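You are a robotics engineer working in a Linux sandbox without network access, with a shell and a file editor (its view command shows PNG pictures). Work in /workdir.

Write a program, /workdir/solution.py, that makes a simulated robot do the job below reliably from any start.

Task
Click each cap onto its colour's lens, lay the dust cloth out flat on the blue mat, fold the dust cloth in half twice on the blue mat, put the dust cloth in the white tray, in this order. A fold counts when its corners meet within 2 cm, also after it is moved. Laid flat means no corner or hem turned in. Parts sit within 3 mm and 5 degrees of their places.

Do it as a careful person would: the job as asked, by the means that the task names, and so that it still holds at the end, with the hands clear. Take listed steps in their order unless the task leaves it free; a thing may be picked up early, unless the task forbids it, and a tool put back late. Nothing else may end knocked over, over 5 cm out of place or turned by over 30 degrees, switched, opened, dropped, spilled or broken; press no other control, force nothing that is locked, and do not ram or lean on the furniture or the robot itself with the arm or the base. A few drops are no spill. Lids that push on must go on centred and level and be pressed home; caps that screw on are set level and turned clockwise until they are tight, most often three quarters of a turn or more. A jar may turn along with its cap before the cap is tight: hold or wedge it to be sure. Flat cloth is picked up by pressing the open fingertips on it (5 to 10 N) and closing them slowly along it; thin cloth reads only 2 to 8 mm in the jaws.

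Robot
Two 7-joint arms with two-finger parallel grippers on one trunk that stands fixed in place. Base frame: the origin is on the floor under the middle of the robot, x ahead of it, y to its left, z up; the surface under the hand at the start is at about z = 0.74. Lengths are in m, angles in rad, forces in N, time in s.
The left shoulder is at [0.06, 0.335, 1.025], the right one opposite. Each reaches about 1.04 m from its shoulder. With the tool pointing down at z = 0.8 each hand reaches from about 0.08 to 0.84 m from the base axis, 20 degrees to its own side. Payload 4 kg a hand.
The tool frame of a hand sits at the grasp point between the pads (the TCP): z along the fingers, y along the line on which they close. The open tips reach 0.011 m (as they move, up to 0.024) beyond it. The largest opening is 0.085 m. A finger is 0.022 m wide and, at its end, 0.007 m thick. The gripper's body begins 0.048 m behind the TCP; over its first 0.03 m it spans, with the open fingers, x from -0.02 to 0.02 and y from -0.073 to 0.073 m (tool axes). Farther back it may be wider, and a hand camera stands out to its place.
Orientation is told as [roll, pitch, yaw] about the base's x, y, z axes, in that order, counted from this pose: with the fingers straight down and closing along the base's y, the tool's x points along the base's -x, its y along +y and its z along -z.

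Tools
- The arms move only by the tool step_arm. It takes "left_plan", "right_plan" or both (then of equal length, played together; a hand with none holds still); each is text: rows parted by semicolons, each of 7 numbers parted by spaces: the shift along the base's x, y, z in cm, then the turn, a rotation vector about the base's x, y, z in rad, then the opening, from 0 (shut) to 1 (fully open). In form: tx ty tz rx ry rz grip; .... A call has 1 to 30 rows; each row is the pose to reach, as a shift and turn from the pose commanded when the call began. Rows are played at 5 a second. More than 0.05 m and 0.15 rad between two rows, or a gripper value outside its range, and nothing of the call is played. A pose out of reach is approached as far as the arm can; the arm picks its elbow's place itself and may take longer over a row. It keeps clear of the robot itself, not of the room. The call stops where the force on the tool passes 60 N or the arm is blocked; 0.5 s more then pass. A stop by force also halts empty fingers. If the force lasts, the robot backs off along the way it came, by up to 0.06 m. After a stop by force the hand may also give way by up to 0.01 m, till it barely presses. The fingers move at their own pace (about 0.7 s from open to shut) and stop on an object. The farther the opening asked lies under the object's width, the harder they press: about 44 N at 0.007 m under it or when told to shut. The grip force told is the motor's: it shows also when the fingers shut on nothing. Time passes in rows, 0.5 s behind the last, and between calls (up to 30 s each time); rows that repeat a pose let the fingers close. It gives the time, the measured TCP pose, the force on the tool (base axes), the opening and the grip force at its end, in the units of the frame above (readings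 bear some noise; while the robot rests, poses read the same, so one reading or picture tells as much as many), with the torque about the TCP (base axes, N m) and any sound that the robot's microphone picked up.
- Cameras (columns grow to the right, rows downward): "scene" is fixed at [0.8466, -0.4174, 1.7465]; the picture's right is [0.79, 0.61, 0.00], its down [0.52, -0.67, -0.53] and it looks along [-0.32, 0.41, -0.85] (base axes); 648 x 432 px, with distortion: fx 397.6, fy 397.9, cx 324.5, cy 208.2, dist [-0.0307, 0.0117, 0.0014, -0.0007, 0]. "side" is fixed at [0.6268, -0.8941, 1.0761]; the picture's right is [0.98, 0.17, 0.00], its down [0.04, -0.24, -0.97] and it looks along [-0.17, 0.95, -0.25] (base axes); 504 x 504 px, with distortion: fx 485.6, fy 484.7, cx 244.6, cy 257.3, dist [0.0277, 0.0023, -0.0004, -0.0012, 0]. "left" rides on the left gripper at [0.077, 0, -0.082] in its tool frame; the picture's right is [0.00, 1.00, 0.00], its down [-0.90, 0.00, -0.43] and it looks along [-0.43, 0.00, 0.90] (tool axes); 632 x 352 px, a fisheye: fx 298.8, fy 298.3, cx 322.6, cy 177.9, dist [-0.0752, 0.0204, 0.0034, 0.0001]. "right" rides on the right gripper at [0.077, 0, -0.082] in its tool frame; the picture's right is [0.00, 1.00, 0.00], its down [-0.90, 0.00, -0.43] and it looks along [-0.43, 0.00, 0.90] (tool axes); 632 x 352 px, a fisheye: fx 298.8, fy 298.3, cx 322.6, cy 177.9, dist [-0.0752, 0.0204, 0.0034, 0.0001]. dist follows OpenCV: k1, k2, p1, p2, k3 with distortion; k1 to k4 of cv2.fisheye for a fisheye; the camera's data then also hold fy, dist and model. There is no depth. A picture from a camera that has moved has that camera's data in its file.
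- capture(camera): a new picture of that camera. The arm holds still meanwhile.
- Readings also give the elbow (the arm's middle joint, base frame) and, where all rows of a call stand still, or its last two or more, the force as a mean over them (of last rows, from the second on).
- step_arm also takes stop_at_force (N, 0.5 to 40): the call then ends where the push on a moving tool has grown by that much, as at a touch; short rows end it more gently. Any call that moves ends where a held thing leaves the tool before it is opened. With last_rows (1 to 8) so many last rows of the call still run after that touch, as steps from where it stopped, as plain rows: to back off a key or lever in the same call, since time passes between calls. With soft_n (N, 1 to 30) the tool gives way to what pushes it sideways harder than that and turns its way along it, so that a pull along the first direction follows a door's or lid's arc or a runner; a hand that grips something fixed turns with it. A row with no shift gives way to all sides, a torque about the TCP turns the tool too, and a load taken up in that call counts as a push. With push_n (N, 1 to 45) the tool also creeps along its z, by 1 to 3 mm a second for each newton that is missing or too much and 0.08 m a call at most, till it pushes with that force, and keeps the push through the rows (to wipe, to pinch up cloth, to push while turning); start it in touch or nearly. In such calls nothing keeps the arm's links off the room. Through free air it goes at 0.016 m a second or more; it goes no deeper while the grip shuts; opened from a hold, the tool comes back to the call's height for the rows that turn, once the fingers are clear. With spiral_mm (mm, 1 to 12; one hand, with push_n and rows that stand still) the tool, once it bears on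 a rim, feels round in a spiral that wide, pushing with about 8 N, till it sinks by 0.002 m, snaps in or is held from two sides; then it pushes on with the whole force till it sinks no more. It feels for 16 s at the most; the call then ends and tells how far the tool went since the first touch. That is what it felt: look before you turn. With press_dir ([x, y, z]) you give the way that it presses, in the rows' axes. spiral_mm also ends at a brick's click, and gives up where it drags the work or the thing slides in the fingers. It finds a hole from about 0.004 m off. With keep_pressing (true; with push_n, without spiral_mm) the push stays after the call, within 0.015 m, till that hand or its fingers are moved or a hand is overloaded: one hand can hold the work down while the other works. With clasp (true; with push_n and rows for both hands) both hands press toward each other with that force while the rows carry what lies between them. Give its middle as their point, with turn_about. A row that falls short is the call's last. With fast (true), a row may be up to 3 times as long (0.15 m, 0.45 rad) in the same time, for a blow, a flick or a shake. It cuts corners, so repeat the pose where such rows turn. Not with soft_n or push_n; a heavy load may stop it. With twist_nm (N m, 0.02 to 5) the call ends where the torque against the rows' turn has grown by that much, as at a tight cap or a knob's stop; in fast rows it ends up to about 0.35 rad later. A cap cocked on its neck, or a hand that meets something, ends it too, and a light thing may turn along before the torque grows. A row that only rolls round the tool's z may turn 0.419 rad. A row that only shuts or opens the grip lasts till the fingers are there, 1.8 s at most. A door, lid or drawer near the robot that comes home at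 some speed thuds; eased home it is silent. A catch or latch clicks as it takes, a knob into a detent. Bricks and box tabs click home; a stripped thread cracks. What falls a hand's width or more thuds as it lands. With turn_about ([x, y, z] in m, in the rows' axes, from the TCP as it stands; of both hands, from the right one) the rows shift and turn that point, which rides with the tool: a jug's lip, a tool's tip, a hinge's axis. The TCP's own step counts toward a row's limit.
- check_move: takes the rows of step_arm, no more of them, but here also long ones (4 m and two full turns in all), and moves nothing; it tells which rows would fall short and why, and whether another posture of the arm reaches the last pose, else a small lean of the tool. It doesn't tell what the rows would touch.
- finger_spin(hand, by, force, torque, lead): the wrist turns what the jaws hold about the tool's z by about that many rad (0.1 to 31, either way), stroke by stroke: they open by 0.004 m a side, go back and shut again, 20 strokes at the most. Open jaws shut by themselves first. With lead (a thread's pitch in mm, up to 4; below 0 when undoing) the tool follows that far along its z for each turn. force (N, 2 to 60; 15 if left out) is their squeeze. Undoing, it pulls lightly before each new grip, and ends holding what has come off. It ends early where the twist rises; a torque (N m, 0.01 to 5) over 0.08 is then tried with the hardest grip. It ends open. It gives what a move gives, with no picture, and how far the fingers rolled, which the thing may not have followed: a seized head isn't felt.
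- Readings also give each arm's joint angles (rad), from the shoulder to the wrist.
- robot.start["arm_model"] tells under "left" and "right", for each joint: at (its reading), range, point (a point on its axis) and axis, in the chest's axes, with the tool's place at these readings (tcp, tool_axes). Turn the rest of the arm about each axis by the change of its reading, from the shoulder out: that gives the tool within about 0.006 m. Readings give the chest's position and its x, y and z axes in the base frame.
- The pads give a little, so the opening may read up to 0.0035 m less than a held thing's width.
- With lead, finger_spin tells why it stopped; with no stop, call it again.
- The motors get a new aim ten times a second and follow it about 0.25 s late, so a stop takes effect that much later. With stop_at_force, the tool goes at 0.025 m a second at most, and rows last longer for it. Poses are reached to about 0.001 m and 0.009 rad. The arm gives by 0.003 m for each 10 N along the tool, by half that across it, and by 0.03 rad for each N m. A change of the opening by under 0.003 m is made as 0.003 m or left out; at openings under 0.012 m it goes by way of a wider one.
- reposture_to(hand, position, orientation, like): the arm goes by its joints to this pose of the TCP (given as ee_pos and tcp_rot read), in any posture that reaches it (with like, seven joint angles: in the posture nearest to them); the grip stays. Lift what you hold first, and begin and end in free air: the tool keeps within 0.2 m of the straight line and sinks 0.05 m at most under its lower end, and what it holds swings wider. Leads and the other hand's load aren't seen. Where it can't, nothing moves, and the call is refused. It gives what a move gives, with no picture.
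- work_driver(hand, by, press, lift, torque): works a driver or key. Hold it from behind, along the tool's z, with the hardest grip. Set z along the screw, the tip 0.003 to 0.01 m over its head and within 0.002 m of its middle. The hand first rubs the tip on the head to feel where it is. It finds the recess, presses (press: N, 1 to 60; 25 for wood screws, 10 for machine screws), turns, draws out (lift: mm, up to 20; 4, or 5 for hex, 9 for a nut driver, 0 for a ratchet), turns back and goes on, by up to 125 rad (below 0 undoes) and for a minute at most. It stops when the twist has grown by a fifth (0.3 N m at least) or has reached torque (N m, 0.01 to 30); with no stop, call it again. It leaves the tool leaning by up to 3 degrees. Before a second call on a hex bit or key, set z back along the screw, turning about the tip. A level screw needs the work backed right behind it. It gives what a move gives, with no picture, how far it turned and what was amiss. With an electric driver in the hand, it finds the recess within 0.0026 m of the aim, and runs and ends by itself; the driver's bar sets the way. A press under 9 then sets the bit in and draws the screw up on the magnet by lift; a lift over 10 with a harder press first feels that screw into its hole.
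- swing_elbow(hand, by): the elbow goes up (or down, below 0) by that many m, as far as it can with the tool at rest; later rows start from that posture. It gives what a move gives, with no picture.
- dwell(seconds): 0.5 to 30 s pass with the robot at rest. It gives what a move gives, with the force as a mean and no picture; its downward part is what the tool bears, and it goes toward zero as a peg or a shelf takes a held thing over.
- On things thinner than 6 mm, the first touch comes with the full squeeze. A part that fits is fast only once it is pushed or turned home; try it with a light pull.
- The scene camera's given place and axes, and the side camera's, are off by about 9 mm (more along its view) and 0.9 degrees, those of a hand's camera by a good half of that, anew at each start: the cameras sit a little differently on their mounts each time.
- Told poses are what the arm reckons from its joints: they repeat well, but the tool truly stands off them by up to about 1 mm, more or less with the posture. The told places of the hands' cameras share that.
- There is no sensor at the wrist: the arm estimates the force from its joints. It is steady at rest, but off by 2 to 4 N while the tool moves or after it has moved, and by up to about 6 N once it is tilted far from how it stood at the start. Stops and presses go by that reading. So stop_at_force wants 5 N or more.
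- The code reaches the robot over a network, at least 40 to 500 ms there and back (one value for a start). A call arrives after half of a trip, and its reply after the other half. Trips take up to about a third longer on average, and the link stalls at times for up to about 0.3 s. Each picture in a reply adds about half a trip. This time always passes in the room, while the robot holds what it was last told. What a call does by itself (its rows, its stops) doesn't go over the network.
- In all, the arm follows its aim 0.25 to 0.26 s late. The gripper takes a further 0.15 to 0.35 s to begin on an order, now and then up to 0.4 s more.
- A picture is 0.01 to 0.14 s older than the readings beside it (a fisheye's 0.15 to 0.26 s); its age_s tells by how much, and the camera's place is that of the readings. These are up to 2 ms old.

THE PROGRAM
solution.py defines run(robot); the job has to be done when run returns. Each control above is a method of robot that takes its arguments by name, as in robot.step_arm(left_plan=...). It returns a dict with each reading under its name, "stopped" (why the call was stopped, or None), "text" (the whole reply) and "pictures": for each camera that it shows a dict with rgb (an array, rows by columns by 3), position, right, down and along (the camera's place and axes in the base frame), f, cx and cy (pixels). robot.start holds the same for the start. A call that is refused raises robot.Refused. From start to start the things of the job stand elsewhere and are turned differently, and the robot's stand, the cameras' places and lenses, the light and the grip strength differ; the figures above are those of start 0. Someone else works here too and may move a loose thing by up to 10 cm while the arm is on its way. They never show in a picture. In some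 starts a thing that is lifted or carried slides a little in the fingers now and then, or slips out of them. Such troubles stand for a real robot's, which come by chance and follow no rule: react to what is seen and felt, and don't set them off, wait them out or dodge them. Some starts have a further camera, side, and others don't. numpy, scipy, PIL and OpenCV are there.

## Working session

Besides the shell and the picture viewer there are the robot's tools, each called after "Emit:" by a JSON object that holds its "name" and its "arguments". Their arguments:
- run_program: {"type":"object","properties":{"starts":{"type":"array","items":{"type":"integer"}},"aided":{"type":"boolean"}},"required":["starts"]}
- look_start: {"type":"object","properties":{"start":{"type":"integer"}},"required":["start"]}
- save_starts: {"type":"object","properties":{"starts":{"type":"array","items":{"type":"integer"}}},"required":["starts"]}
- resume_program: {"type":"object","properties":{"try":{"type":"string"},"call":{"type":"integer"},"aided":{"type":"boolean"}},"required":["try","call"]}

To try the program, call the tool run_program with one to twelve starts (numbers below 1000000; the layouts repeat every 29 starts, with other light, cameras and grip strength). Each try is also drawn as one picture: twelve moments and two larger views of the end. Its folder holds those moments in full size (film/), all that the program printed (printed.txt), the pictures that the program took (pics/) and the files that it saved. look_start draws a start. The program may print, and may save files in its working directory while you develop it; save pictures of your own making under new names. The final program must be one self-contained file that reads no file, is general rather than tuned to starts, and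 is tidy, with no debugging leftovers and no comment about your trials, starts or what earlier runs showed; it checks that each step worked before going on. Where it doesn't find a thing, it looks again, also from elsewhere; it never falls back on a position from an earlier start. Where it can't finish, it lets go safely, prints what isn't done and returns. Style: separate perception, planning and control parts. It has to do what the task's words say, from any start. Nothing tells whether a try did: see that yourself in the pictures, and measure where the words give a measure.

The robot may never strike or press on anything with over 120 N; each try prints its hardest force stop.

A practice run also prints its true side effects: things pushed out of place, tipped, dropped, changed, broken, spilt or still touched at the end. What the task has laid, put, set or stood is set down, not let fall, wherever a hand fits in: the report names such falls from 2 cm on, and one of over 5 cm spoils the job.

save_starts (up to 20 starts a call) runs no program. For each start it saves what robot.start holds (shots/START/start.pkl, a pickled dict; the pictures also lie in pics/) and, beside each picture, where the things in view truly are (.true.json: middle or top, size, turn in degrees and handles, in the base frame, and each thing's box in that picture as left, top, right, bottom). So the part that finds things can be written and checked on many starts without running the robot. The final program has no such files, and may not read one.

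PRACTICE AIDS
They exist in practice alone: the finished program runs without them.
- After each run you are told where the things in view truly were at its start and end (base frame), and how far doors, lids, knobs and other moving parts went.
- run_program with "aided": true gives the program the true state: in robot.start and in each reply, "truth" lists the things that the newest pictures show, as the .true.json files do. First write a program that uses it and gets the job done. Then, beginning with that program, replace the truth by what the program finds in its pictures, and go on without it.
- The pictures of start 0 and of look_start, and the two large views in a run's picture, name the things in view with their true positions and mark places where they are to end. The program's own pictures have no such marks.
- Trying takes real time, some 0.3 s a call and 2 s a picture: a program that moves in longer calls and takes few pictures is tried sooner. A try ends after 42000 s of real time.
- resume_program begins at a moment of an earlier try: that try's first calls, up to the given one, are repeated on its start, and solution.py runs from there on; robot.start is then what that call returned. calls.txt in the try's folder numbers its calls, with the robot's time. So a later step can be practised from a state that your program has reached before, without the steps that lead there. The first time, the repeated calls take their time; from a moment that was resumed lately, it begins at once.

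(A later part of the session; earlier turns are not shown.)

```bash
cd /workdir; cat src/50_clothjob.py
```

```text
# ---------------------------------------------------------------------------
# Control: the cloth
# ---------------------------------------------------------------------------

PLEAT_WIDTHS = (0.00175, 0.0045)
CLOTH_TRIES = 12


class ClothWork:
    """Both hands spread the cloth, fold it twice and put it in the tray."""

    def __init__(self, arms, site):
        self.arms, self.site, self.mat = arms, site, site.mat
        self.tray = None
        self.folds = 0
        self.spreads = 0
        self.shakes = 0

    def finish(self):
        """Goes on from wherever a trouble has left the cloth; tells whether it lies folded in the tray."""
        for _ in range(CLOTH_TRIES):
            try:
                if self.folds < 2:
                    self.fold_again(self.fold_once(*self.lay_flat()))
                self.stow()
                return True
            except Trouble as trouble:
                print(f"cloth: {trouble}")
                log("TROUBLE", trouble); log_cloth(self.arms, "then")  # DEV
                self.let_go()
        return False

    def lift(self, hands, height):
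        self.arms.follow([{hand: pose._replace(p=pose.p + height * UP) for hand in hands if (pose := self.arms.pose(hand))}])

    def rise(self):
        """Lifts the hands that are near the table."""
        low = [hand for hand in HANDS if self.arms.pose(hand).p[2] < TABLE_Z + 0.12]
        if low:
            self.lift(low, 0.07)

    def slip_off(self, hand):
        """Opens a hand and draws it back along its fingers."""
        pose = self.arms.pose(hand)
        pose = pose._replace(grip=max(pose.grip, 0.3))
        back = pose._replace(p=pose.p - 0.045 * pose.R[:, 2])
        self.arms.follow([{hand: pose}, {hand: back}, {hand: back._replace(p=point(back.p, max(back.p[2], TABLE_Z + 0.16)))}])

    def let_go(self):
        """Sets down what the hands hold, and takes them clear, as far as each of these moves succeeds."""
        aloft = [hand for hand in HANDS if self.arms.holds(hand) and tips_of(self.arms.pose(hand))[2] > MAT_Z + 0.05][:1]
        others = sorted((hand for hand in HANDS if hand not in aloft), key=lambda hand: -SIDE[hand] * self.arms.pose(hand).p[1])
        for move, hands in ((self.slip_off, others), (self.step_aside, others), (self.trail, aloft)):
            for hand in hands:
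                with suppress(Trouble):
                    move(hand)

    def step_aside(self, hand):
        self.arms.straighten(hand, aside_pose(hand, self.mat))

    def trail(self, hand):
        self.arms.follow(trailing_way(hand, self.arms.pose(hand), self.mat), step=0.035)
        self.slip_off(hand)
        self.folds = 0

    def carry(self, ways, step):
        """Moves the held cloth, and checks that the hands still have it."""
        self.arms.follow(ways, step=step)
        if not all(self.arms.holds(hand) for hand in ways[0]):
            raise Trouble("it has left the fingers")

    def look_over(self):
        """Lifts both hands over the mat and takes their pictures."""
        self.rise()
        self.arms.travel({hand: overview_pose(hand, self.mat) for hand in HANDS})
        views = self.arms.look(*HANDS)
        log_cloth(self.arms, "overview")  # DEV
        return views

    def overview(self):
        """The cloth's outline; once it has been on its way to the tray, it is looked for there too."""
        views = self.look_over()
        return Outline(views + [self.look_at_tray("left")] if self.tray else views, self.mat)

    def pinch(self, nips, outline, radius, shift=np.zeros(2)):
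        """Presses the open fingertips on the cloth, if it still lies as it did, closes them along it and lifts it a little."""
        self.arms.travel({hand: nip_pose(nip, 0.05) for hand, nip in nips.items()})
        self.arms.follow([{hand: nip_pose(nip, 0.004) for hand, nip in nips.items()}], stop_at_force=15)
        if not all(outline.matches(view, nip.xy, radius) for view, nip in zip(self.arms.look(*nips), nips.values())):
            log(" match", DEBUG["match"])  # DEV
            raise Trouble("it has been moved")
        poses = {hand: self.arms.pose(hand) for hand in nips}
        bias = [self.arms.force(hand)[2] for hand in nips]  # DEV
        shares = [0, 0, *(np.linspace(0.2, 1, 5) if shift.any() else [1]), 1]
        self.arms.play({hand: [Pose(pose.p + share * point(shift, 0), pose.R, pose.grip * (1 - share)) for share in shares]
                        for hand, pose in poses.items()}, push_n=9, press_dir=DOWNWARD)
        bias += [self.arms.force(hand)[2] for hand in nips]  # DEV
        self.lift(nips, 0.025)
        log(" pinch", DEBUG["match"], np.array(bias) / 1000, ["%.2f %.2f" % (nip.yaw, nip.tilt) for nip in nips.values()], [rel_near(self.arms, hand) for hand in nips])  # DEV

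    def has_pleat(self, hand):
        return PLEAT_WIDTHS[0] < self.arms.width(hand) < PLEAT_WIDTHS[1]

    def unpinch(self, nips):
        """Sets the pleats down and opens the fingers along the cloth, which smooths them out."""
        self.arms.follow([{hand: nip_pose(nip, 0.003)._replace(grip=0) for hand, nip in nips.items()}])
        self.arms.play({hand: [self.arms.pose(hand)._replace(grip=share * nip.opening) for share in (0, 0, 1)]
                        for hand, nip in nips.items()}, push_n=5, press_dir=DOWNWARD)
        self.lift(nips, 0.04)

    def take_corner(self, hand, corner):
        """Looks at a corner from close by and pinches it, anew after each miss; gives the corner as it was taken."""
        nip = corner_nip(hand, corner)[0]
        for attempt in range(5):
            self.arms.travel({hand: nip_pose(nip, 0.14)._replace(grip=1)})
            outline = Outline(self.arms.look(hand), self.mat)
            was = corner.xy  # DEV
            corner = outline.corner_near(corner.xy, 0.04)
            if corner is None or corner_nip(hand, corner) is None:
                raise Trouble("a corner is not where it was")
            k = true_corners(self.arms, 0); log(" corner", hand, "%.2f" % corner.flaw, "moved", corner.xy - was, "err", k is not None and min(corner.xy - k[:, :2], key=np.linalg.norm))  # DEV
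            nip = corner_nip(hand, corner)[0]
            self.pinch({hand: nip}, outline, 0.05)
            if self.has_pleat(hand) or attempt >= 2 and self.arms.holds(hand):
                return corner
            self.unpinch({hand: nip})
        raise Trouble("the fingers got no hold of a corner")

    def spread(self, corners):
        self.spreads += 1
        if hand_gap(self.arms.pose("left"), nip_pose(corner_nip("right", corners["right"])[0], 0.14)) < 0.1:
            self.arms.travel({"left": aside_pose("left", self.mat)})
        corners["right"] = self.take_corner("right", corners["right"])
        self.arms.follow([{"right": SpreadPlan(corners, self.mat).making_room("right")}])
        corners["left"] = self.take_corner("left", corners["left"])
        plan = SpreadPlan(corners, self.mat)
        self.carry(plan.hang(), 0.04)
        self.arms.follow(plan.lay(), step=0.025)
        log(" laid", [rel_near(self.arms, hand) for hand in HANDS])  # DEV
        self.arms.follow(plan.release(), step=0.012)

    def shake_out(self, outline):
        """Undoes folds and tangles, each time from another side, so that other corners show."""
        hand, nip = loose_end(outline, self.mat, -2.0 + 2.4 * self.shakes)
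        self.shakes += 1
        self.arms.travel({other: aside_pose(other, self.mat) for other in HANDS if other != hand})
        self.pinch({hand: nip}, outline, 0.05)
        if not self.arms.holds(hand):
            raise Trouble("the fingers closed on nothing")
        self.trail(hand)
        self.spreads = 0

    def slide(self, strokes):
        """Presses the shut fingertips on the cloth and slides it over the mat."""
        self.arms.travel({hand: nip_pose(start, 0.05) for hand, (start, _) in strokes.items()})
        self.arms.follow([{hand: nip_pose(start, 0.004) for hand, (start, _) in strokes.items()}])
        self.arms.play({hand: [between(nip_pose(start, 0.004), nip_pose(end, 0.004), share) for share in (0, 0, *np.linspace(0, 1, 11))]
                        for hand, (start, end) in strokes.items()}, push_n=6, press_dir=DOWNWARD)
        log(" slide", [(a.xy, b.xy - a.xy) for a, b in strokes.values()])  # DEV
        self.lift(strokes, 0.03)

    def lay_flat(self):
        """Works on the cloth till it lies flat; gives its outline and its corners."""
        smoothed = 0
        for _ in range(10):
            outline = self.overview()
            corners = outline.flat_corners()
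            log("flat?", corners is not None, DEBUG["flat"], "area %.3f" % (outline.area / CLOTH_SIZE.prod()))  # DEV
            if corners is not None and (smoothed or not self.spreads):
                self.folds = self.spreads = 0
                return outline, corners
            smoothed = smoothed + 1 if outline.area > 0.9 * CLOTH_SIZE.prod() and smoothed < 3 else 0
            if smoothed:
                self.slide(drawing_strokes(outline, self.mat))
            elif self.folds == 0 and self.spreads < 4 and (corners := short_edge(outline.corners())):
                log("spread", DEBUG["pairs"][:3], [k.xy for k in corners.values()])  # DEV
                self.spread(corners)
            else:
                self.shake_out(outline)
        raise Trouble("it does not lie flat")

    def pinch_middles(self, nips, outline, outward):
        """Pinches the middles of edges, and checks that as much cloth lies on either side of each hand."""
        self.pinch(nips, outline, 0.2)
        for view, hand in zip(self.arms.look(*nips), nips):
            off = to_middle(cloth_rim(view, self.mat), tips_of(self.arms.pose(hand))[:2], outward[hand])
            log(" off", hand, off, DEBUG["ends"])  # DEV
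            if not self.has_pleat(hand) or off is not None and np.linalg.norm(off) > 0.006:
                self.unpinch(nips)
                raise Trouble("the fingers missed the middle of an edge")

    def fold_once(self, outline, corners):
        """Leaves the left hand on the crease; gives the rectangle of the halved cloth."""
        plan = FirstFoldPlan(corners, self.mat, self.site.table_edge)
        self.pinch_middles(plan.nips, outline, {hand: nip.yaw for hand, nip in plan.nips.items()})
        self.folds = 1
        self.carry(plan.hang(), 0.03)
        self.carry(plan.lay(), 0.025)
        self.arms.follow(plan.release(), step=0.03)
        self.lift(["right"], 0.08)
        self.arms.travel({"right": looking_pose(plan.goal.middle - 0.03 * plan.goal.axes[1], FOLD_YAW + np.pi, 0.26)})
        return self.halved(plan.goal)

    def halved(self, goal):
        outline, beyond = Outline(self.arms.look("right"), self.mat), self.site.table_edge + 0.005
        half = outline.sheet(HALF_SIZE, goal, beyond)
        log_cloth(self.arms, "half"); log("half", np.array(half), outline.fits(half, HALF_SIZE, beyond), DEBUG["fits"])  # DEV
        if not outline.fits(half, HALF_SIZE, beyond):
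            raise Trouble("the first fold is askew")
        return half

    def fold_again(self, half):
        plan = SecondFoldPlan(half, self.site.table_edge)
        first, *others = plan.approach()
        self.arms.travel(first)
        self.arms.follow(others)
        self.arms.follow(plan.scoop(), step=0.006)
        log(" scoop overhang", plan.overhang, rel_near(self.arms, "right"))  # DEV
        if not self.has_pleat("right"):
            raise Trouble("the fingers did not get both corners")
        held = {hand: tips_of(self.arms.pose(hand))[:2] for hand in HANDS}
        self.carry(plan.flip(held), 0.045)
        lower = {hand: outermost(view, corner, [SIDE[hand], -1] @ half.axes)
                 for hand, view, corner in zip(HANDS, self.arms.look(*HANDS), half.corners[[1, 0]])}
        landing = plan.land(held, lower)
        self.arms.follow(landing, step=0.015)
        log_stack(self.arms, "landed", lower); log("   ", rel_near(self.arms, "right")); self.arms.look("right")  # DEV
        ways = plan.release(landing[-1])  # DEV
        for part in (ways[:1], ways[1:-2], ways[-2:-1], ways[-1:]):  # DEV
            self.arms.follow(part, step=0.015); log_stack(self.arms, "F%.0f" % self.arms.force("right")[2], lower); self.arms.look("right")  # DEV
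        self.folds = 2

    def quartered(self, outline):
        """The rectangle of the twice folded cloth."""
        folded = outline.sheet(QUARTER_SIZE)
        log("folded", np.array(folded), "area %.3f" % (4 * outline.area / np.prod(CLOTH_SIZE)), outline.fits(folded, QUARTER_SIZE), DEBUG["fits"])  # DEV
        if not outline.fits(folded, QUARTER_SIZE):
            self.folds = 1
            raise Trouble("the second fold is askew")
        return folded

    def note_tray(self, hand, view, least):
        """Keeps the tray's place if a view confirms at least that share of its outline."""
        tray, confirmed = find_tray(view, self.site.mats[hand])
        log("tray", hand, tray and np.array(tray), confirmed, truth(self.arms.reading).get("white tray", {}).get("top"))  # DEV
        if confirmed >= least:
            self.tray = tray

    def look_at_tray(self, hand):
        self.arms.travel({other: aside_pose(other, self.mat) for other in HANDS if other != hand})
        self.arms.travel({hand: tray_poses(self.mat)[hand]})
        view = self.arms.look(hand)[0]
        self.note_tray(hand, view, 0.7)
        return view

    def stow(self):
        outline = self.overview()
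        plan = StowPlan(self.quartered(outline))
        for hand in HANDS:
            if self.tray is None:
                self.look_at_tray(hand)
        if self.tray is None:
            raise Trouble("the tray is not in sight")
        self.arms.travel({"right": aside_pose("right", self.mat)})
        gaps(self.arms, "before", plan.yaw - np.pi)  # DEV
        self.pinch({"left": plan.nip}, outline, 0.15, plan.shift)
        if not self.arms.holds("left"):
            raise Trouble("the fingers missed the crease")
        self.carry(plan.carry(self.tray), 0.03)
        self.note_tray("left", self.arms.look("left")[0], 0.5)
        self.arms.follow(plan.lower(self.tray), step=0.03)
        self.arms.follow(plan.release(self.tray))
        self.rise()
        outline = Outline([self.look_at_tray("left")], self.mat)
        gaps(self.arms, "stowed", self.tray.yaw); log("in tray", self.tray.outside(outline.border).max())  # DEV
        self.quartered(outline)
        if self.tray.outside(outline.border).max() > -0.002:
            raise Trouble("it is not all inside the tray")
```

Emit:
{"name": "run_program", "arguments": {"starts": [0,4,6,8,11,13,17,21], "aided": true}}

```text
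start 0: the program ran to its end; ended at 223 s after 108 calls; force stops 0; side effects: none; picture: runs/086_start0/film.png
truly, at the start (base frame, m): purple lens cap middle [0.678, -0.304, 0.746], turned -99.0 degrees; red lens cap middle [0.549, -0.31, 0.746], turned -93.0 degrees; yellow lens cap middle [0.474, -0.306, 0.746], turned -72.0 degrees; green lens cap middle [0.754, -0.298, 0.746], turned -80.0 degrees; blue lens cap middle [0.472, -0.378, 0.746], turned 99.0 degrees; dust cloth middle [0.632, 0.123, 0.751], its own corners [[0.472, -0.053, 0.743], [0.631, -0.012, 0.743], [0.796, 0.29, 0.761], [0.654, 0.249, 0.743]], 39% lying open; blue mat top [0.675, 0.09, 0.742], turned -90.0 degrees; white tray top [0.618, 0.49, 0.744], turned -83.0 degrees; chamber cover middle [0.58, -0.47, 0.757], turned -90.0 degrees; scrap tray middle [0.72, -0.47, 0.751], turned -90.0 degrees
truly, at the end (base frame, m): purple lens cap middle [0.678, -0.304, 0.746], turned -99.0 degrees; red lens cap middle [0.549, -0.31, 0.746], turned -93.0 degrees; yellow lens cap middle [0.474, -0.306, 0.746], turned -72.0 degrees; green lens cap middle [0.754, -0.298, 0.746], turned -80.0 degrees; blue lens cap middle [0.472, -0.378, 0.746], turned 99.0 degrees; dust cloth middle [0.547, -0.04, 0.749], its own corners [[0.495, -0.141, 0.744], [0.496, -0.133, 0.748], [0.495, -0.127, 0.748], [0.495, -0.141, 0.746]], 27% lying open; blue mat top [0.675, 0.09, 0.742], turned -90.0 degrees; white tray top [0.618, 0.49, 0.744], turned -83.0 degrees; chamber cover middle [0.58, -0.47, 0.757], turned -90.0 degrees; white tray middle [0.618, 0.49, 0.755], turned -83.0 degrees; scrap tray middle [0.72, -0.47, 0.751], turned -90.0 degrees
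cloth: an arm could not go on

start 4: the program ran to its end; ended at 234 s after 126 calls; force stops 0; side effects: none; picture: runs/086_start4/film.png
truly, at the start (base frame, m): purple lens cap middle [0.671, -0.426, 0.746], turned -11.0 degrees; red lens cap middle [0.643, -0.478, 0.746], turned -110.0 degrees; yellow lens cap middle [0.497, -0.482, 0.746], turned 124.0 degrees; green lens cap middle [0.738, -0.486, 0.746], turned -13.0 degrees; blue lens cap middle [0.562, -0.482, 0.746], turned -177.0 degrees; dust cloth middle [0.682, -0.032, 0.751], its own corners [[0.506, -0.194, 0.743], [0.668, -0.167, 0.743], [0.862, 0.118, 0.761], [0.715, 0.091, 0.743]], 39% lying open; blue mat top [0.675, -0.06, 0.742], turned -90.0 degrees; white tray top [0.59, 0.328, 0.744], turned -94.0 degrees; chamber cover middle [0.58, -0.62, 0.757], turned -90.0 degrees; scrap tray middle [0.72, -0.62, 0.751], turned -90.0 degrees
truly, at the end (base frame, m): purple lens cap middle [0.671, -0.426, 0.746], turned -11.0 degrees; red lens cap middle [0.643, -0.478, 0.746], turned -110.0 degrees; yellow lens cap middle [0.497, -0.482, 0.746], turned 124.0 degrees; green lens cap middle [0.738, -0.486, 0.746], turned -13.0 degrees; blue lens cap middle [0.562, -0.482, 0.746], turned -177.0 degrees; dust cloth middle [0.554, -0.08, 0.748], its own corners [[0.494, -0.185, 0.743], [0.5, -0.173, 0.75], [0.499, -0.166, 0.749], [0.494, -0.182, 0.745]], 26% lying open; blue mat top [0.675, -0.06, 0.742], turned -90.0 degrees; white tray top [0.59, 0.328, 0.744], turned -94.0 degrees; white tray middle [0.59, 0.328, 0.755], turned -94.0 degrees; chamber cover middle [0.58, -0.62, 0.757], turned -90.0 degrees; scrap tray middle [0.72, -0.62, 0.751], turned -90.0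 degrees
cloth: the fingers missed the crease

start 6: the program ran to its end; ended at 211 s after 106 calls; force stops 0; side effects: none; picture: runs/086_start6/film.png
truly, at the start (base frame, m): purple lens cap middle [0.639, -0.476, 0.746], turned -38.0 degrees; red lens cap middle [0.642, -0.535, 0.746], turned 106.0 degrees; yellow lens cap middle [0.476, -0.527, 0.746], turned -172.0 degrees; green lens cap middle [0.753, -0.498, 0.746], turned -91.0 degrees; blue lens cap middle [0.537, -0.498, 0.746], turned -89.0 degrees; dust cloth middle [0.678, -0.07, 0.751], its own corners [[0.54, -0.264, 0.743], [0.694, -0.205, 0.743], [0.821, 0.115, 0.762], [0.683, 0.057, 0.743]], 39% lying open; blue mat top [0.675, -0.11, 0.742], turned -90.0 degrees; white tray top [0.72, 0.288, 0.744], turned -89.0 degrees; chamber cover middle [0.58, -0.67, 0.757], turned -90.0 degrees; scrap tray middle [0.72, -0.67, 0.751], turned -90.0 degrees
truly, at the end (base frame, m): purple lens cap middle [0.639, -0.476, 0.746], turned -38.0 degrees; red lens cap middle [0.642, -0.535, 0.746], turned 106.0 degrees; yellow lens cap middle [0.476, -0.527, 0.746], turned -172.0 degrees; green lens cap middle [0.753, -0.498, 0.746], turned -91.0 degrees; blue lens cap middle [0.537, -0.498, 0.746], turned -89.0 degrees; dust cloth middle [0.548, -0.135, 0.747], its own corners [[0.507, -0.239, 0.744], [0.511, -0.243, 0.748], [0.519, -0.248, 0.744], [0.512, -0.24, 0.744]], 28% lying open; blue mat top [0.675, -0.11, 0.742], turned -90.0 degrees; white tray top [0.72, 0.288, 0.744], turned -89.0 degrees; chamber cover middle [0.58, -0.67, 0.757], turned -90.0 degrees; white tray middle [0.72, 0.288, 0.755], turned -89.0 degrees; scrap tray middle [0.72, -0.67, 0.751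], turned -90.0 degrees
cloth: the second fold is askew

start 8: the program ran to its end; ended at 200 s after 106 calls; force stops 0; side effects: none; picture: runs/086_start8/film.png
truly, at the start (base frame, m): purple lens cap middle [0.692, -0.31, 0.746], turned 9.0 degrees; red lens cap middle [0.477, -0.403, 0.746], turned -41.0 degrees; yellow lens cap middle [0.51, -0.294, 0.746], turned -5.0 degrees; green lens cap middle [0.762, -0.327, 0.746], turned 72.0 degrees; blue lens cap middle [0.573, -0.312, 0.746], turned -97.0 degrees; dust cloth middle [0.673, 0.112, 0.751], its own corners [[0.528, -0.075, 0.743], [0.683, -0.023, 0.743], [0.826, 0.291, 0.76], [0.685, 0.24, 0.743]], 39% lying open; blue mat top [0.675, 0.09, 0.742], turned -90.0 degrees; white tray top [0.592, 0.49, 0.744], turned -88.0 degrees; chamber cover middle [0.58, -0.47, 0.757], turned -90.0 degrees; ceramic reflector middle [0.6, -0.97, 0.755], turned -90.0 degrees
truly, at the end (base frame, m): purple lens cap middle [0.692, -0.31, 0.746], turned 9.0 degrees; red lens cap middle [0.477, -0.403, 0.746], turned -41.0 degrees; yellow lens cap middle [0.51, -0.294, 0.746], turned -5.0 degrees; green lens cap middle [0.762, -0.327, 0.746], turned 72.0 degrees; blue lens cap middle [0.573, -0.312, 0.746], turned -97.0 degrees; dust cloth middle [0.574, -0.068, 0.746], its own corners [[0.499, -0.149, 0.744], [0.521, -0.167, 0.743], [0.53, -0.171, 0.742], [0.503, -0.15, 0.745]], 29% lying open; blue mat top [0.675, 0.09, 0.742], turned -90.0 degrees; white tray top [0.592, 0.49, 0.744], turned -88.0 degrees; chamber cover middle [0.58, -0.47, 0.757], turned -90.0 degrees; white tray middle [0.592, 0.49, 0.755], turned -88.0 degrees; scrap tray middle [0.72, -0.47, 0.751],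 turned -90.0 degrees
cloth: the second fold is askew

start 11: the program ran to its end; ended at 185 s after 106 calls; force stops 0; side effects: none; picture: runs/086_start11/film.png
truly, at the start (base frame, m): purple lens cap middle [0.668, -0.382, 0.746], turned -58.0 degrees; red lens cap middle [0.583, -0.361, 0.746], turned -135.0 degrees; yellow lens cap middle [0.457, -0.303, 0.746], turned 86.0 degrees; green lens cap middle [0.515, -0.344, 0.746], turned 5.0 degrees; blue lens cap middle [0.478, -0.424, 0.746], turned -132.0 degrees; dust cloth middle [0.643, 0.032, 0.751], its own corners [[0.534, -0.18, 0.743], [0.676, -0.097, 0.743], [0.76, 0.236, 0.761], [0.631, 0.159, 0.743]], 38% lying open; blue mat top [0.675, 0.04, 0.742], turned -90.0 degrees; white tray top [0.603, 0.418, 0.744], turned -91.0 degrees; chamber cover middle [0.58, -0.52, 0.757], turned -90.0 degrees; scrap tray middle [0.72, -0.52, 0.751], turned -90.0 degrees; white tray middle [0.603, 0.418, 0.755], turned -91.0 degrees
truly, at the end (base frame, m): purple lens cap middle [0.668, -0.382, 0.746], turned -58.0 degrees; red lens cap middle [0.583, -0.361, 0.746], turned -135.0 degrees; yellow lens cap middle [0.457, -0.303, 0.746], turned 86.0 degrees; green lens cap middle [0.515, -0.344, 0.746], turned 5.0 degrees; blue lens cap middle [0.478, -0.424, 0.746], turned -132.0 degrees; dust cloth middle [0.556, -0.04, 0.749], its own corners [[0.502, -0.133, 0.743], [0.495, -0.133, 0.751], [0.499, -0.127, 0.748], [0.502, -0.137, 0.745]], 26% lying open; blue mat top [0.675, 0.04, 0.742], turned -90.0 degrees; white tray top [0.603, 0.418, 0.744], turned -91.0 degrees; chamber cover middle [0.58, -0.52, 0.757], turned -90.0 degrees; white tray middle [0.603, 0.418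, 0.755], turned -91.0 degrees; scrap tray middle [0.72, -0.52, 0.751], turned -90.0 degrees
cloth: the second fold is askew

start 13: the program ran to its end; ended at 207 s after 115 calls; force stops 0; side effects: none; picture: runs/086_start13/film.png
truly, at the start (base frame, m): purple lens cap middle [0.667, -0.4, 0.746], turned -1.0 degrees; red lens cap middle [0.607, -0.423, 0.746], turned -87.0 degrees; yellow lens cap middle [0.455, -0.392, 0.746], turned -18.0 degrees; green lens cap middle [0.742, -0.405, 0.746], turned -67.0 degrees; blue lens cap middle [0.541, -0.421, 0.746], turned 109.0 degrees; dust cloth middle [0.655, 0.016, 0.751], its own corners [[0.489, -0.154, 0.743], [0.65, -0.119, 0.743], [0.825, 0.176, 0.761], [0.682, 0.14, 0.743]], 39% lying open; blue mat top [0.675, -0.01, 0.742], turned -90.0 degrees; white tray top [0.646, 0.384, 0.744], turned -96.0 degrees; chamber cover middle [0.58, -0.57, 0.757], turned -90.0 degrees; scrap tray middle [0.72, -0.57, 0.751], turned -90.0 degrees
truly, at the end (base frame, m): purple lens cap middle [0.667, -0.4, 0.746], turned -1.0 degrees; red lens cap middle [0.607, -0.423, 0.746], turned -87.0 degrees; yellow lens cap middle [0.455, -0.392, 0.746], turned -18.0 degrees; green lens cap middle [0.742, -0.405, 0.746], turned -67.0 degrees; blue lens cap middle [0.541, -0.421, 0.746], turned 109.0 degrees; dust cloth middle [0.541, -0.046, 0.747], its own corners [[0.502, -0.155, 0.744], [0.513, -0.158, 0.748], [0.515, -0.155, 0.746], [0.506, -0.152, 0.745]], 28% lying open; blue mat top [0.675, -0.01, 0.742], turned -90.0 degrees; white tray top [0.646, 0.384, 0.744], turned -96.0 degrees; chamber cover middle [0.58, -0.57, 0.757], turned -90.0 degrees; white tray middle [0.646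, 0.384, 0.755], turned -96.0 degrees; scrap tray middle [0.72, -0.57, 0.751], turned -90.0 degrees
cloth: the second fold is askew

start 17: the program ran to its end; ended at 211 s after 120 calls; force stops 0; side effects: none; picture: runs/086_start17/film.png
truly, at the start (base frame, m): purple lens cap middle [0.741, -0.307, 0.746], turned -53.0 degrees; red lens cap middle [0.626, -0.312, 0.746], turned -160.0 degrees; yellow lens cap middle [0.471, -0.359, 0.746], turned -129.0 degrees; green lens cap middle [0.684, -0.345, 0.746], turned -88.0 degrees; blue lens cap middle [0.558, -0.326, 0.746], turned -156.0 degrees; dust cloth middle [0.643, 0.06, 0.751], its own corners [[0.528, -0.148, 0.743], [0.673, -0.072, 0.743], [0.766, 0.26, 0.762], [0.635, 0.188, 0.743]], 38% lying open; blue mat top [0.675, 0.09, 0.742], turned -90.0 degrees; white tray top [0.649, 0.485, 0.744], turned -91.0 degrees
truly, at the end (base frame, m): purple lens cap middle [0.741, -0.307, 0.746], turned -53.0 degrees; red lens cap middle [0.626, -0.312, 0.746], turned -160.0 degrees; yellow lens cap middle [0.471, -0.359, 0.746], turned -129.0 degrees; green lens cap middle [0.684, -0.345, 0.746], turned -88.0 degrees; blue lens cap middle [0.558, -0.326, 0.746], turned -156.0 degrees; dust cloth middle [0.552, -0.045, 0.749], its own corners [[0.496, -0.15, 0.744], [0.495, -0.133, 0.748], [0.497, -0.128, 0.748], [0.496, -0.15, 0.745]], 26% lying open; blue mat top [0.675, 0.09, 0.742], turned -90.0 degrees; white tray top [0.649, 0.485, 0.744], turned -91.0 degrees; chamber cover middle [0.58, -0.47, 0.757], turned -90.0 degrees; white tray middle [0.649, 0.485, 0.755], turned -91.0 degrees; scrap tray middle [0.72, -0.47, 0.751], turned -90.0 degrees
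cloth: an arm could not go on

start 21: the program ran to its end; ended at 223 s after 123 calls; force stops 0; side effects: none; picture: runs/086_start21/film.png
truly, at the start (base frame, m): purple lens cap middle [0.69, -0.371, 0.746], turned 178.0 degrees; red lens cap middle [0.614, -0.418, 0.746], turned 17.0 degrees; yellow lens cap middle [0.455, -0.388, 0.746], turned -31.0 degrees; green lens cap middle [0.677, -0.439, 0.746], turned -78.0 degrees; blue lens cap middle [0.513, -0.452, 0.746], turned -177.0 degrees; dust cloth middle [0.7, -0.01, 0.751], its own corners [[0.552, -0.195, 0.743], [0.706, -0.146, 0.743], [0.856, 0.166, 0.761], [0.714, 0.117, 0.743]], 39% lying open; blue mat top [0.675, -0.01, 0.742], turned -90.0 degrees; white tray top [0.629, 0.379, 0.744], turned -88.0 degrees; chamber cover middle [0.58, -0.57, 0.757], turned -90.0 degrees; scrap tray middle [0.72, -0.57, 0.751], turned -90.0 degrees
truly, at the end (base frame, m): purple lens cap middle [0.69, -0.371, 0.746], turned 178.0 degrees; red lens cap middle [0.614, -0.418, 0.746], turned 17.0 degrees; yellow lens cap middle [0.455, -0.388, 0.746], turned -31.0 degrees; green lens cap middle [0.677, -0.439, 0.746], turned -78.0 degrees; blue lens cap middle [0.513, -0.452, 0.746], turned -177.0 degrees; dust cloth middle [0.626, 0.384, 0.75], its own corners [[0.53, 0.321, 0.745], [0.551, 0.309, 0.751], [0.53, 0.317, 0.748], [0.532, 0.315, 0.747]], 26% lying open; blue mat top [0.675, -0.01, 0.742], turned -90.0 degrees; white tray top [0.629, 0.379, 0.744], turned -88.0 degrees; white tray middle [0.629, 0.379, 0.755], turned -88.0 degrees; chamber cover middle [0.58, -0.57, 0.757], turned -90.0 degrees; scrap tray middle [0.72, -0.57, 0.751], turned -90.0 degrees
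```

```bash
cd /workdir; cat src/90_dev.py; cat src/30_arms.py src/35_site.py
```

```text
import time as _time
_T=[_time.time()]
QUIET=[True]
def log_step(A,rows,options):
    r=A.reading; gap=min(hand_gap(*[rows[h][k] if h in rows else A.pose(h) for h in HANDS]) for k in range(len(next(iter(rows.values())))))
    odd=['GAP %.3f'%gap]*(gap<0.015)+[l[:150] for l in r['text'].split('\n') if 'out of reach' in l or l.startswith('heard') and 'snap' not in l]
    for h in rows:
        j=r[h+'_joint angles']
        if j[1]<0.2 or abs(j[0])>1.8 or abs(j[6])>2.95: odd.append('%s joints %s'%(h,j))
    if QUIET[0] and not odd and (not r['stopped'] or 'spiral_mm' in options or 'left the tool' in r['stopped']): return
    log('  STEP t=%.1f'%r['time_s'],(r['stopped'] or '')[:110],odd or '',' | '.join('%s %s F%s w%.4f'%(h[0],r[h+'_ee_pos'],r[h+'_force'],r[h+'_width']) for h in rows))
def truth(r):
    return {t['name']:t for t in (r.get('truth') or [])}
def true_corners(A,show=True):
    c=truth(A.reading).get('dust cloth')
    if not c: return None
    k=np.array(c['own_corners'])
    if show: print('  CLOTH',c['own_corners'],c['lies_open'],c['top_z'],{f'{i}{j}':int(round(1000*np.linalg.norm(k[i]-k[j]))) for i in range(4) for j in range(i)})
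    return k
def pinch(A,tg,g0=0.55,force=7,n=10,shift=None,g1=0):
    A.follow([{h:tips_at(h,xy,0.035,R,g0) for h,(xy,R) in tg.items()},{h:tips_at(h,xy,0.002,R,g0) for h,(xy,R) in tg.items()}])
    rows={}
    for h in tg:
        p=A.pose(h); s=shift[h] if shift else np.zeros(3)
        rows[h]=[p]*2+[Pose(p.p+s*k/n,p.R,g0+(g1-g0)*k/n) for k in range(1,n+1)]+[Pose(p.p+s,p.R,g1)]
    return A.play(rows,push_n=force)
def chk(A,hand,poses):
    now=A.pose(hand)
    plan="; ".join(" ".join("%.4f"%v for v in [*(100*(p.p-now.p)),*turn_between(now.R,p.R),p.grip]) for p in poses)
    t=A.robot.check_move(**{hand+'_plan':plan})['text']
    return 'ok' if t.startswith('every') else t[26:200]
def lower_tip_at(p,R,grip):
    w=grip*FULL_OPENING; n=R[:,1]*np.sign(R[2,1])
    return Pose(np.array(p)+n*w/2-(TIP_AHEAD-0.013*grip**2)*R[:,2],R,grip)

np.set_printoptions(precision=4,suppress=True,legacy='1.25')
def _fmt(a):
    if isinstance(a,(float,np.floating)): return '%.4f'%a
    if isinstance(a,np.ndarray): return '['+' '.join('%.0f'%(1000*x) if abs(x)>0.02 else '%.1f'%(1000*x) for x in a.ravel())+']'
    if isinstance(a,(tuple,list)): return '('+' '.join(_fmt(x) for x in a)+')'
    return str(a)
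_LOG=[None]
def log(*a):
    if _LOG[0] is None: _LOG[0]=open('log.txt','w')
    _LOG[0].write(' '.join(_fmt(x) for x in a)+'\n'); _LOG[0].flush()
def true_cap(A,c):
    t=truth(A.reading).get(c+' lens cap'); return t and (np.array(t['centre']),t['tilt'])
def log_cloth(A,tag):
    c=truth(A.reading).get('dust cloth')
    if not c: return None
    k=np.array(c['own_corners']); d={f'{i}{j}':int(round(1000*np.linalg.norm(k[i]-k[j]))) for i in range(4) for j in range(i)}
    near=' '.join('%s:%d'%(a,b) for a,b in d.items() if b<100)
    log(' CLOTH',tag,'t%.0f'%A.reading['time_s'],*(k[:2] if near.count(':')>1 else k),near,'open %.2f'%c['lies_open'],'top %.3f'%c['top_z'])
    return k
def rel(A,hand,p):
    q=A.pose(hand); return (p-tips_of(q))@q.R
def rel_near(A,hand):
    k=true_corners(A,0)
    if k is None: return ''
    t=tips_of(A.pose(hand)); i=np.linalg.norm(k-t,axis=1).argmin(); return ('%s c%d w%.1f'%(hand[0],i,1000*A.width(hand)),rel(A,hand,k[i]))
def true_ends(A,hand):
    k=true_corners(A,0)
    if k is None: return ''
    t=tips_of(A.pose(hand)); i=np.argsort(np.abs(k[:,1]-t[1]))[:2]
    return [rel(A,hand,k[j]) for j in i]
def save_site(A,S):
    import pickle
    pickle.dump(dict(mounts=A.mounts,mat=tuple(S.mat),mats={h:tuple(m) for h,m in S.mats.items()},edge=S.table_edge,model=A.robot.start['arm_model']),open('site.pkl','wb'))
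def load_site(robot,name):
    import pickle
    d=pickle.load(open(f'/workdir/runs/{name}/site.pkl','rb')); robot.start.setdefault('pictures',{}); robot.start['arm_model']=d['model']
    A=Arms(robot); A.mounts=d['mounts']; S=Site.__new__(Site); S.arms=A; S.mat=Rectangle(*d['mat']); S.mats={h:Rectangle(*m) for h,m in d['mats'].items()}; S.table_edge=d['edge']
    for h in HANDS:
        if A.width(h)<0.007: A.grip[h]=0
    return A,S
def resumed(robot):
    import glob,pickle,os
    t=robot.start['time_s']; p=np.array(robot.start['left_ee_pos'])
    found=[f for f in sorted(glob.glob('/workdir/runs/*_start*/site.pkl'))[-40:] if os.path.exists(f[:-8]+'calls.txt') and any(l.split()[3]=='dwell' and abs(float(l.split()[1])-t)<0.06 for l in open(f[:-8]+'calls.txt') if len(l.split())>3)
           and abs(pickle.load(open(f,'rb'))['mat'][1]-truth(robot.start)['blue mat']['top'][1])<0.01]
    log('site',t,[f.split('/')[-2] for f in found]); A,S=load_site(robot,found[0].split('/')[-2]); save_site(A,S); return A,S
def variant(options):
    import os
    f='/workdir/exp/counter'; k=int(open(f).read()); open(f,'w').write(str(k+1)); v=options[k%len(options)]; log('VARIANT',k,v); return v
def log_stack(A,tag,lower):
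    k=true_corners(A,0)
    if k is not None: log(' ',tag,*((k[:,:2]-lower['right'])@Rectangle(0,0,azimuth(lower['left']-lower['right']),0,0).axes.T))
def peek(A,hand,T,phi,elev=0.6,d=0.16):
    R=tool(phi,np.pi/2-elev-0.445); cam=np.array(T)-d*np.array([np.cos(elev)*np.cos(phi),np.cos(elev)*np.sin(phi),-np.sin(elev)])
    g=Pose(cam-R@[0.077,0,-0.082],R,1); up=g._replace(p=g.p+0.08*UP)
    A.travel({hand:up}); A.follow([{hand:g}]); v=A.look(hand)[0]; A.follow([{hand:up}]); return v
def gaps(A,tag,ref):
    k=true_corners(A,0)
    if k is None: return
    log('  ',tag,*((k[1:,:2]-k[0,:2])@Rectangle(0,0,ref,0,0).axes.T),'max %.0f'%(1000*np.linalg.norm(k[:,None]-k[None],axis=2).max()),'w%.1f'%(1000*A.width('left')))

# ---------------------------------------------------------------------------
# Control: the arms
# ---------------------------------------------------------------------------

EMPTY_WIDTH = 0.001
USUAL_POSTURE = [0, 0.5, 0, 1.4, 0, 1.3, 0]


class Arms:
    """Plays absolute poses on the robot and keeps its newest readings."""

    def __init__(self, robot):
        self.robot = robot
        self.reading = robot.start
        self.snaps = 0
        self.mounts = {camera: np.zeros(6) for camera in robot.start["pictures"]}
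        self.grip = {hand: min(1.0, robot.start[hand + "_width"] / FULL_OPENING) for hand in HANDS}

    def pose(self, hand):
        R = Rotation.from_euler("xyz", self.reading[hand + "_tcp_rot"]).as_matrix() @ TOOL_DOWN
        return Pose(np.array(self.reading[hand + "_ee_pos"], float), R, self.grip[hand])

    def width(self, hand):
        return self.reading[hand + "_width"]

    def force(self, hand):  # DEV
        return np.array(self.reading[hand + "_force"], float)  # DEV
  # DEV
    def note(self, reading):
        self.reading = reading
        self.snaps += any(line.startswith("heard") and ("snap" in line or "click" in line)
                          for line in reading["text"].splitlines())
        return reading

    def holds(self, hand):
        return self.grip[hand] == 0 and self.width(hand) > EMPTY_WIDTH

    def send(self, rows, options):
        plans = {}
        for hand, poses in rows.items():
            now = self.pose(hand)
            plans[hand + "_plan"] = "; ".join(
                " ".join("%.4f" % value for value in [*(100 * (pose.p - now.p)), *turn_between(now.R, pose.R), pose.grip])
                for pose in poses)
        try:
            self.note(self.robot.step_arm(**plans, **options))
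        except self.robot.Refused as refusal:
            raise Trouble(f"a move was refused: {refusal}") from refusal
        log_step(self, rows, options)  # DEV
        return self.reading["stopped"] or ""

    def play(self, rows, **options):
        """Plays rows of poses, a list for each hand, to their end or to a touch that the options wait for."""
        count = max(len(poses) for poses in rows.values())
        rows = {hand: poses + poses[-1:] * (count - len(poses)) for hand, poses in rows.items()}
        gaps = [hand_gap(*(rows[hand][k] if hand in rows else self.pose(hand) for hand in HANDS)) for k in range(count)]
        if min(gaps) < min(0, hand_gap(*map(self.pose, HANDS)) - 0.002):
            raise Trouble("the hands would meet")
        first = 0
        while True:
            part = {hand: poses[first:first + 30] for hand, poses in rows.items()}
            stopped = self.send(part, options)
            last_row = re.search(r"in row (\d+)", stopped)
            played = int(last_row[1]) if last_row else min(30, count - first)
            self.grip.update({hand: poses[played - 1].grip for hand, poses in part.items()})
            missed = max(np.linalg.norm(self.pose(hand).p - poses[played - 1].p) for hand, poses in part.items())
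            if "blocked" in stopped or "its limit" in stopped or "out of reach" in self.reading["text"] and missed > 0.008:
                raise Trouble("an arm could not go on")
            if first + played == count or stopped and "left the tool" not in stopped:
                return
            first += max(played - 1, 1)

    def follow(self, ways, step=0.045, **options):
        """Moves through waypoints, each a dict of poses by hand. A shut hand opens before it moves on."""
        now = {hand: self.pose(hand) for way in ways for hand in way}
        rows = {hand: [] for hand in now}
        for way in ways:
            goal = {**now, **{hand: reachable(hand, pose) for hand, pose in way.items()}}
            opens = any(now[hand].grip == 0 < goal[hand].grip for hand in now)
            count = max(rows_between(now[hand], goal[hand], step) for hand in now)
            for hand in now:
                rows[hand] += [now[hand]._replace(grip=goal[hand].grip)] * opens
                rows[hand] += [between(now[hand], goal[hand], k / count) for k in range(1, count + 1)]
            now = goal
        self.play(rows, **options)

    def winding(self, hand):
        model = self.robot.start["arm_model"][hand]
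        return np.pi + np.sign(np.dot(model["axis"][6], model["tool_axes"][2])) * self.reading[hand + "_joint angles"][6]

    def travel(self, goals, **options):
        """Moves through free air, rolling each wrist the way round that keeps it off its stop."""
        goals, rolls = {hand: reachable(hand, goal) for hand, goal in goals.items()}, {}
        for hand, goal in goals.items():
            shortest = swing_and_roll(self.pose(hand).R, goal.R)[1]
            wound, wanted = self.winding(hand), winding(hand, goal)
            rolls[hand] = wanted - wound + wrap(shortest - wanted + wound)
            if abs(wrap(wanted)) < WRIST_SLACK and -WRIST_SLACK < wound + shortest < 2 * np.pi + 2 * WRIST_SLACK:
                rolls[hand] = shortest
        count = max(rows_between(self.pose(hand), goal, 0.045, rolls[hand]) for hand, goal in goals.items())
        self.play({hand: [between(self.pose(hand), goal, k / count, rolls[hand]) for k in range(1, count + 1)]
                   for hand, goal in goals.items()}, **options)

    def straighten(self, hand, goal):
        """Goes to a pose by the joints, so that shoulder and wrist end up bent the usual way round, far from their ends."""
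        angles = Rotation.from_matrix(goal.R @ TOOL_DOWN).as_euler("xyz")
        try:
            self.note(self.robot.reposture_to(hand=hand, position=goal.p.tolist(), orientation=angles.tolist(), like=USUAL_POSTURE))
        except self.robot.Refused:
            log("straighten refused")  # DEV
            self.travel({hand: goal})
        log("straighten", self.reading["time_s"], str(self.reading[hand + "_joint angles"]))  # DEV

    def look(self, *cameras):
        """Pictures taken once the arms have come to rest."""
        self.note(self.robot.dwell(seconds=0.5))
        return [View(self.robot.capture(camera=camera)["pictures"][camera], self.mounts[camera]) for camera in cameras]

# ---------------------------------------------------------------------------
# Control: looking round
# ---------------------------------------------------------------------------

class Site:
    """The fixed things of the workplace, measured from several sides by both hand cameras."""

    def __init__(self, arms):
        self.arms = arms
        self.views = {hand: [View(arms.robot.start["pictures"][hand], arms.mounts[hand])] for hand in HANDS}
        for hand in HANDS:
            if arms.reading[hand + "_joint angles"][1] < 0:
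                arms.straighten(hand, arms.pose(hand))
        self.mat = self.first_sight_of_mat()
        self.visit(survey_poses(self.mat))
        self.mats = {hand: calibrate(self.views[hand], self.mat) for hand in HANDS}
        self.mat = Rectangle(*np.mean(list(self.mats.values()), 0))
        self.table_edge = table_front(self.views["right"], self.mats["right"]) or table_front(self.views["left"], self.mats["left"])

    def visit(self, poses):
        """Takes a picture from each pose, in the order that rolls the wrists least."""
        ordered = {hand: sorted(stops, key=lambda pose: abs(winding(hand, pose) - self.arms.winding(hand)))
                   for hand, stops in poses.items()}
        for stop in zip(*ordered.values()):
            self.arms.travel(dict(zip(ordered, stop)))
            for hand, view in zip(ordered, self.arms.look(*ordered)):
                self.views[hand].append(view)

    def first_sight_of_mat(self):
        try:
            return rough_mat([self.views[hand][0] for hand in HANDS])
        except Trouble:
            self.visit({hand: [Pose(np.array([0.5, side * 0.2, 1.1]), tool(side * 0.4), 1)]
                        for hand, side in zip(HANDS, (1, -1))})
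            return rough_mat([self.views[hand][-1] for hand in HANDS])
```

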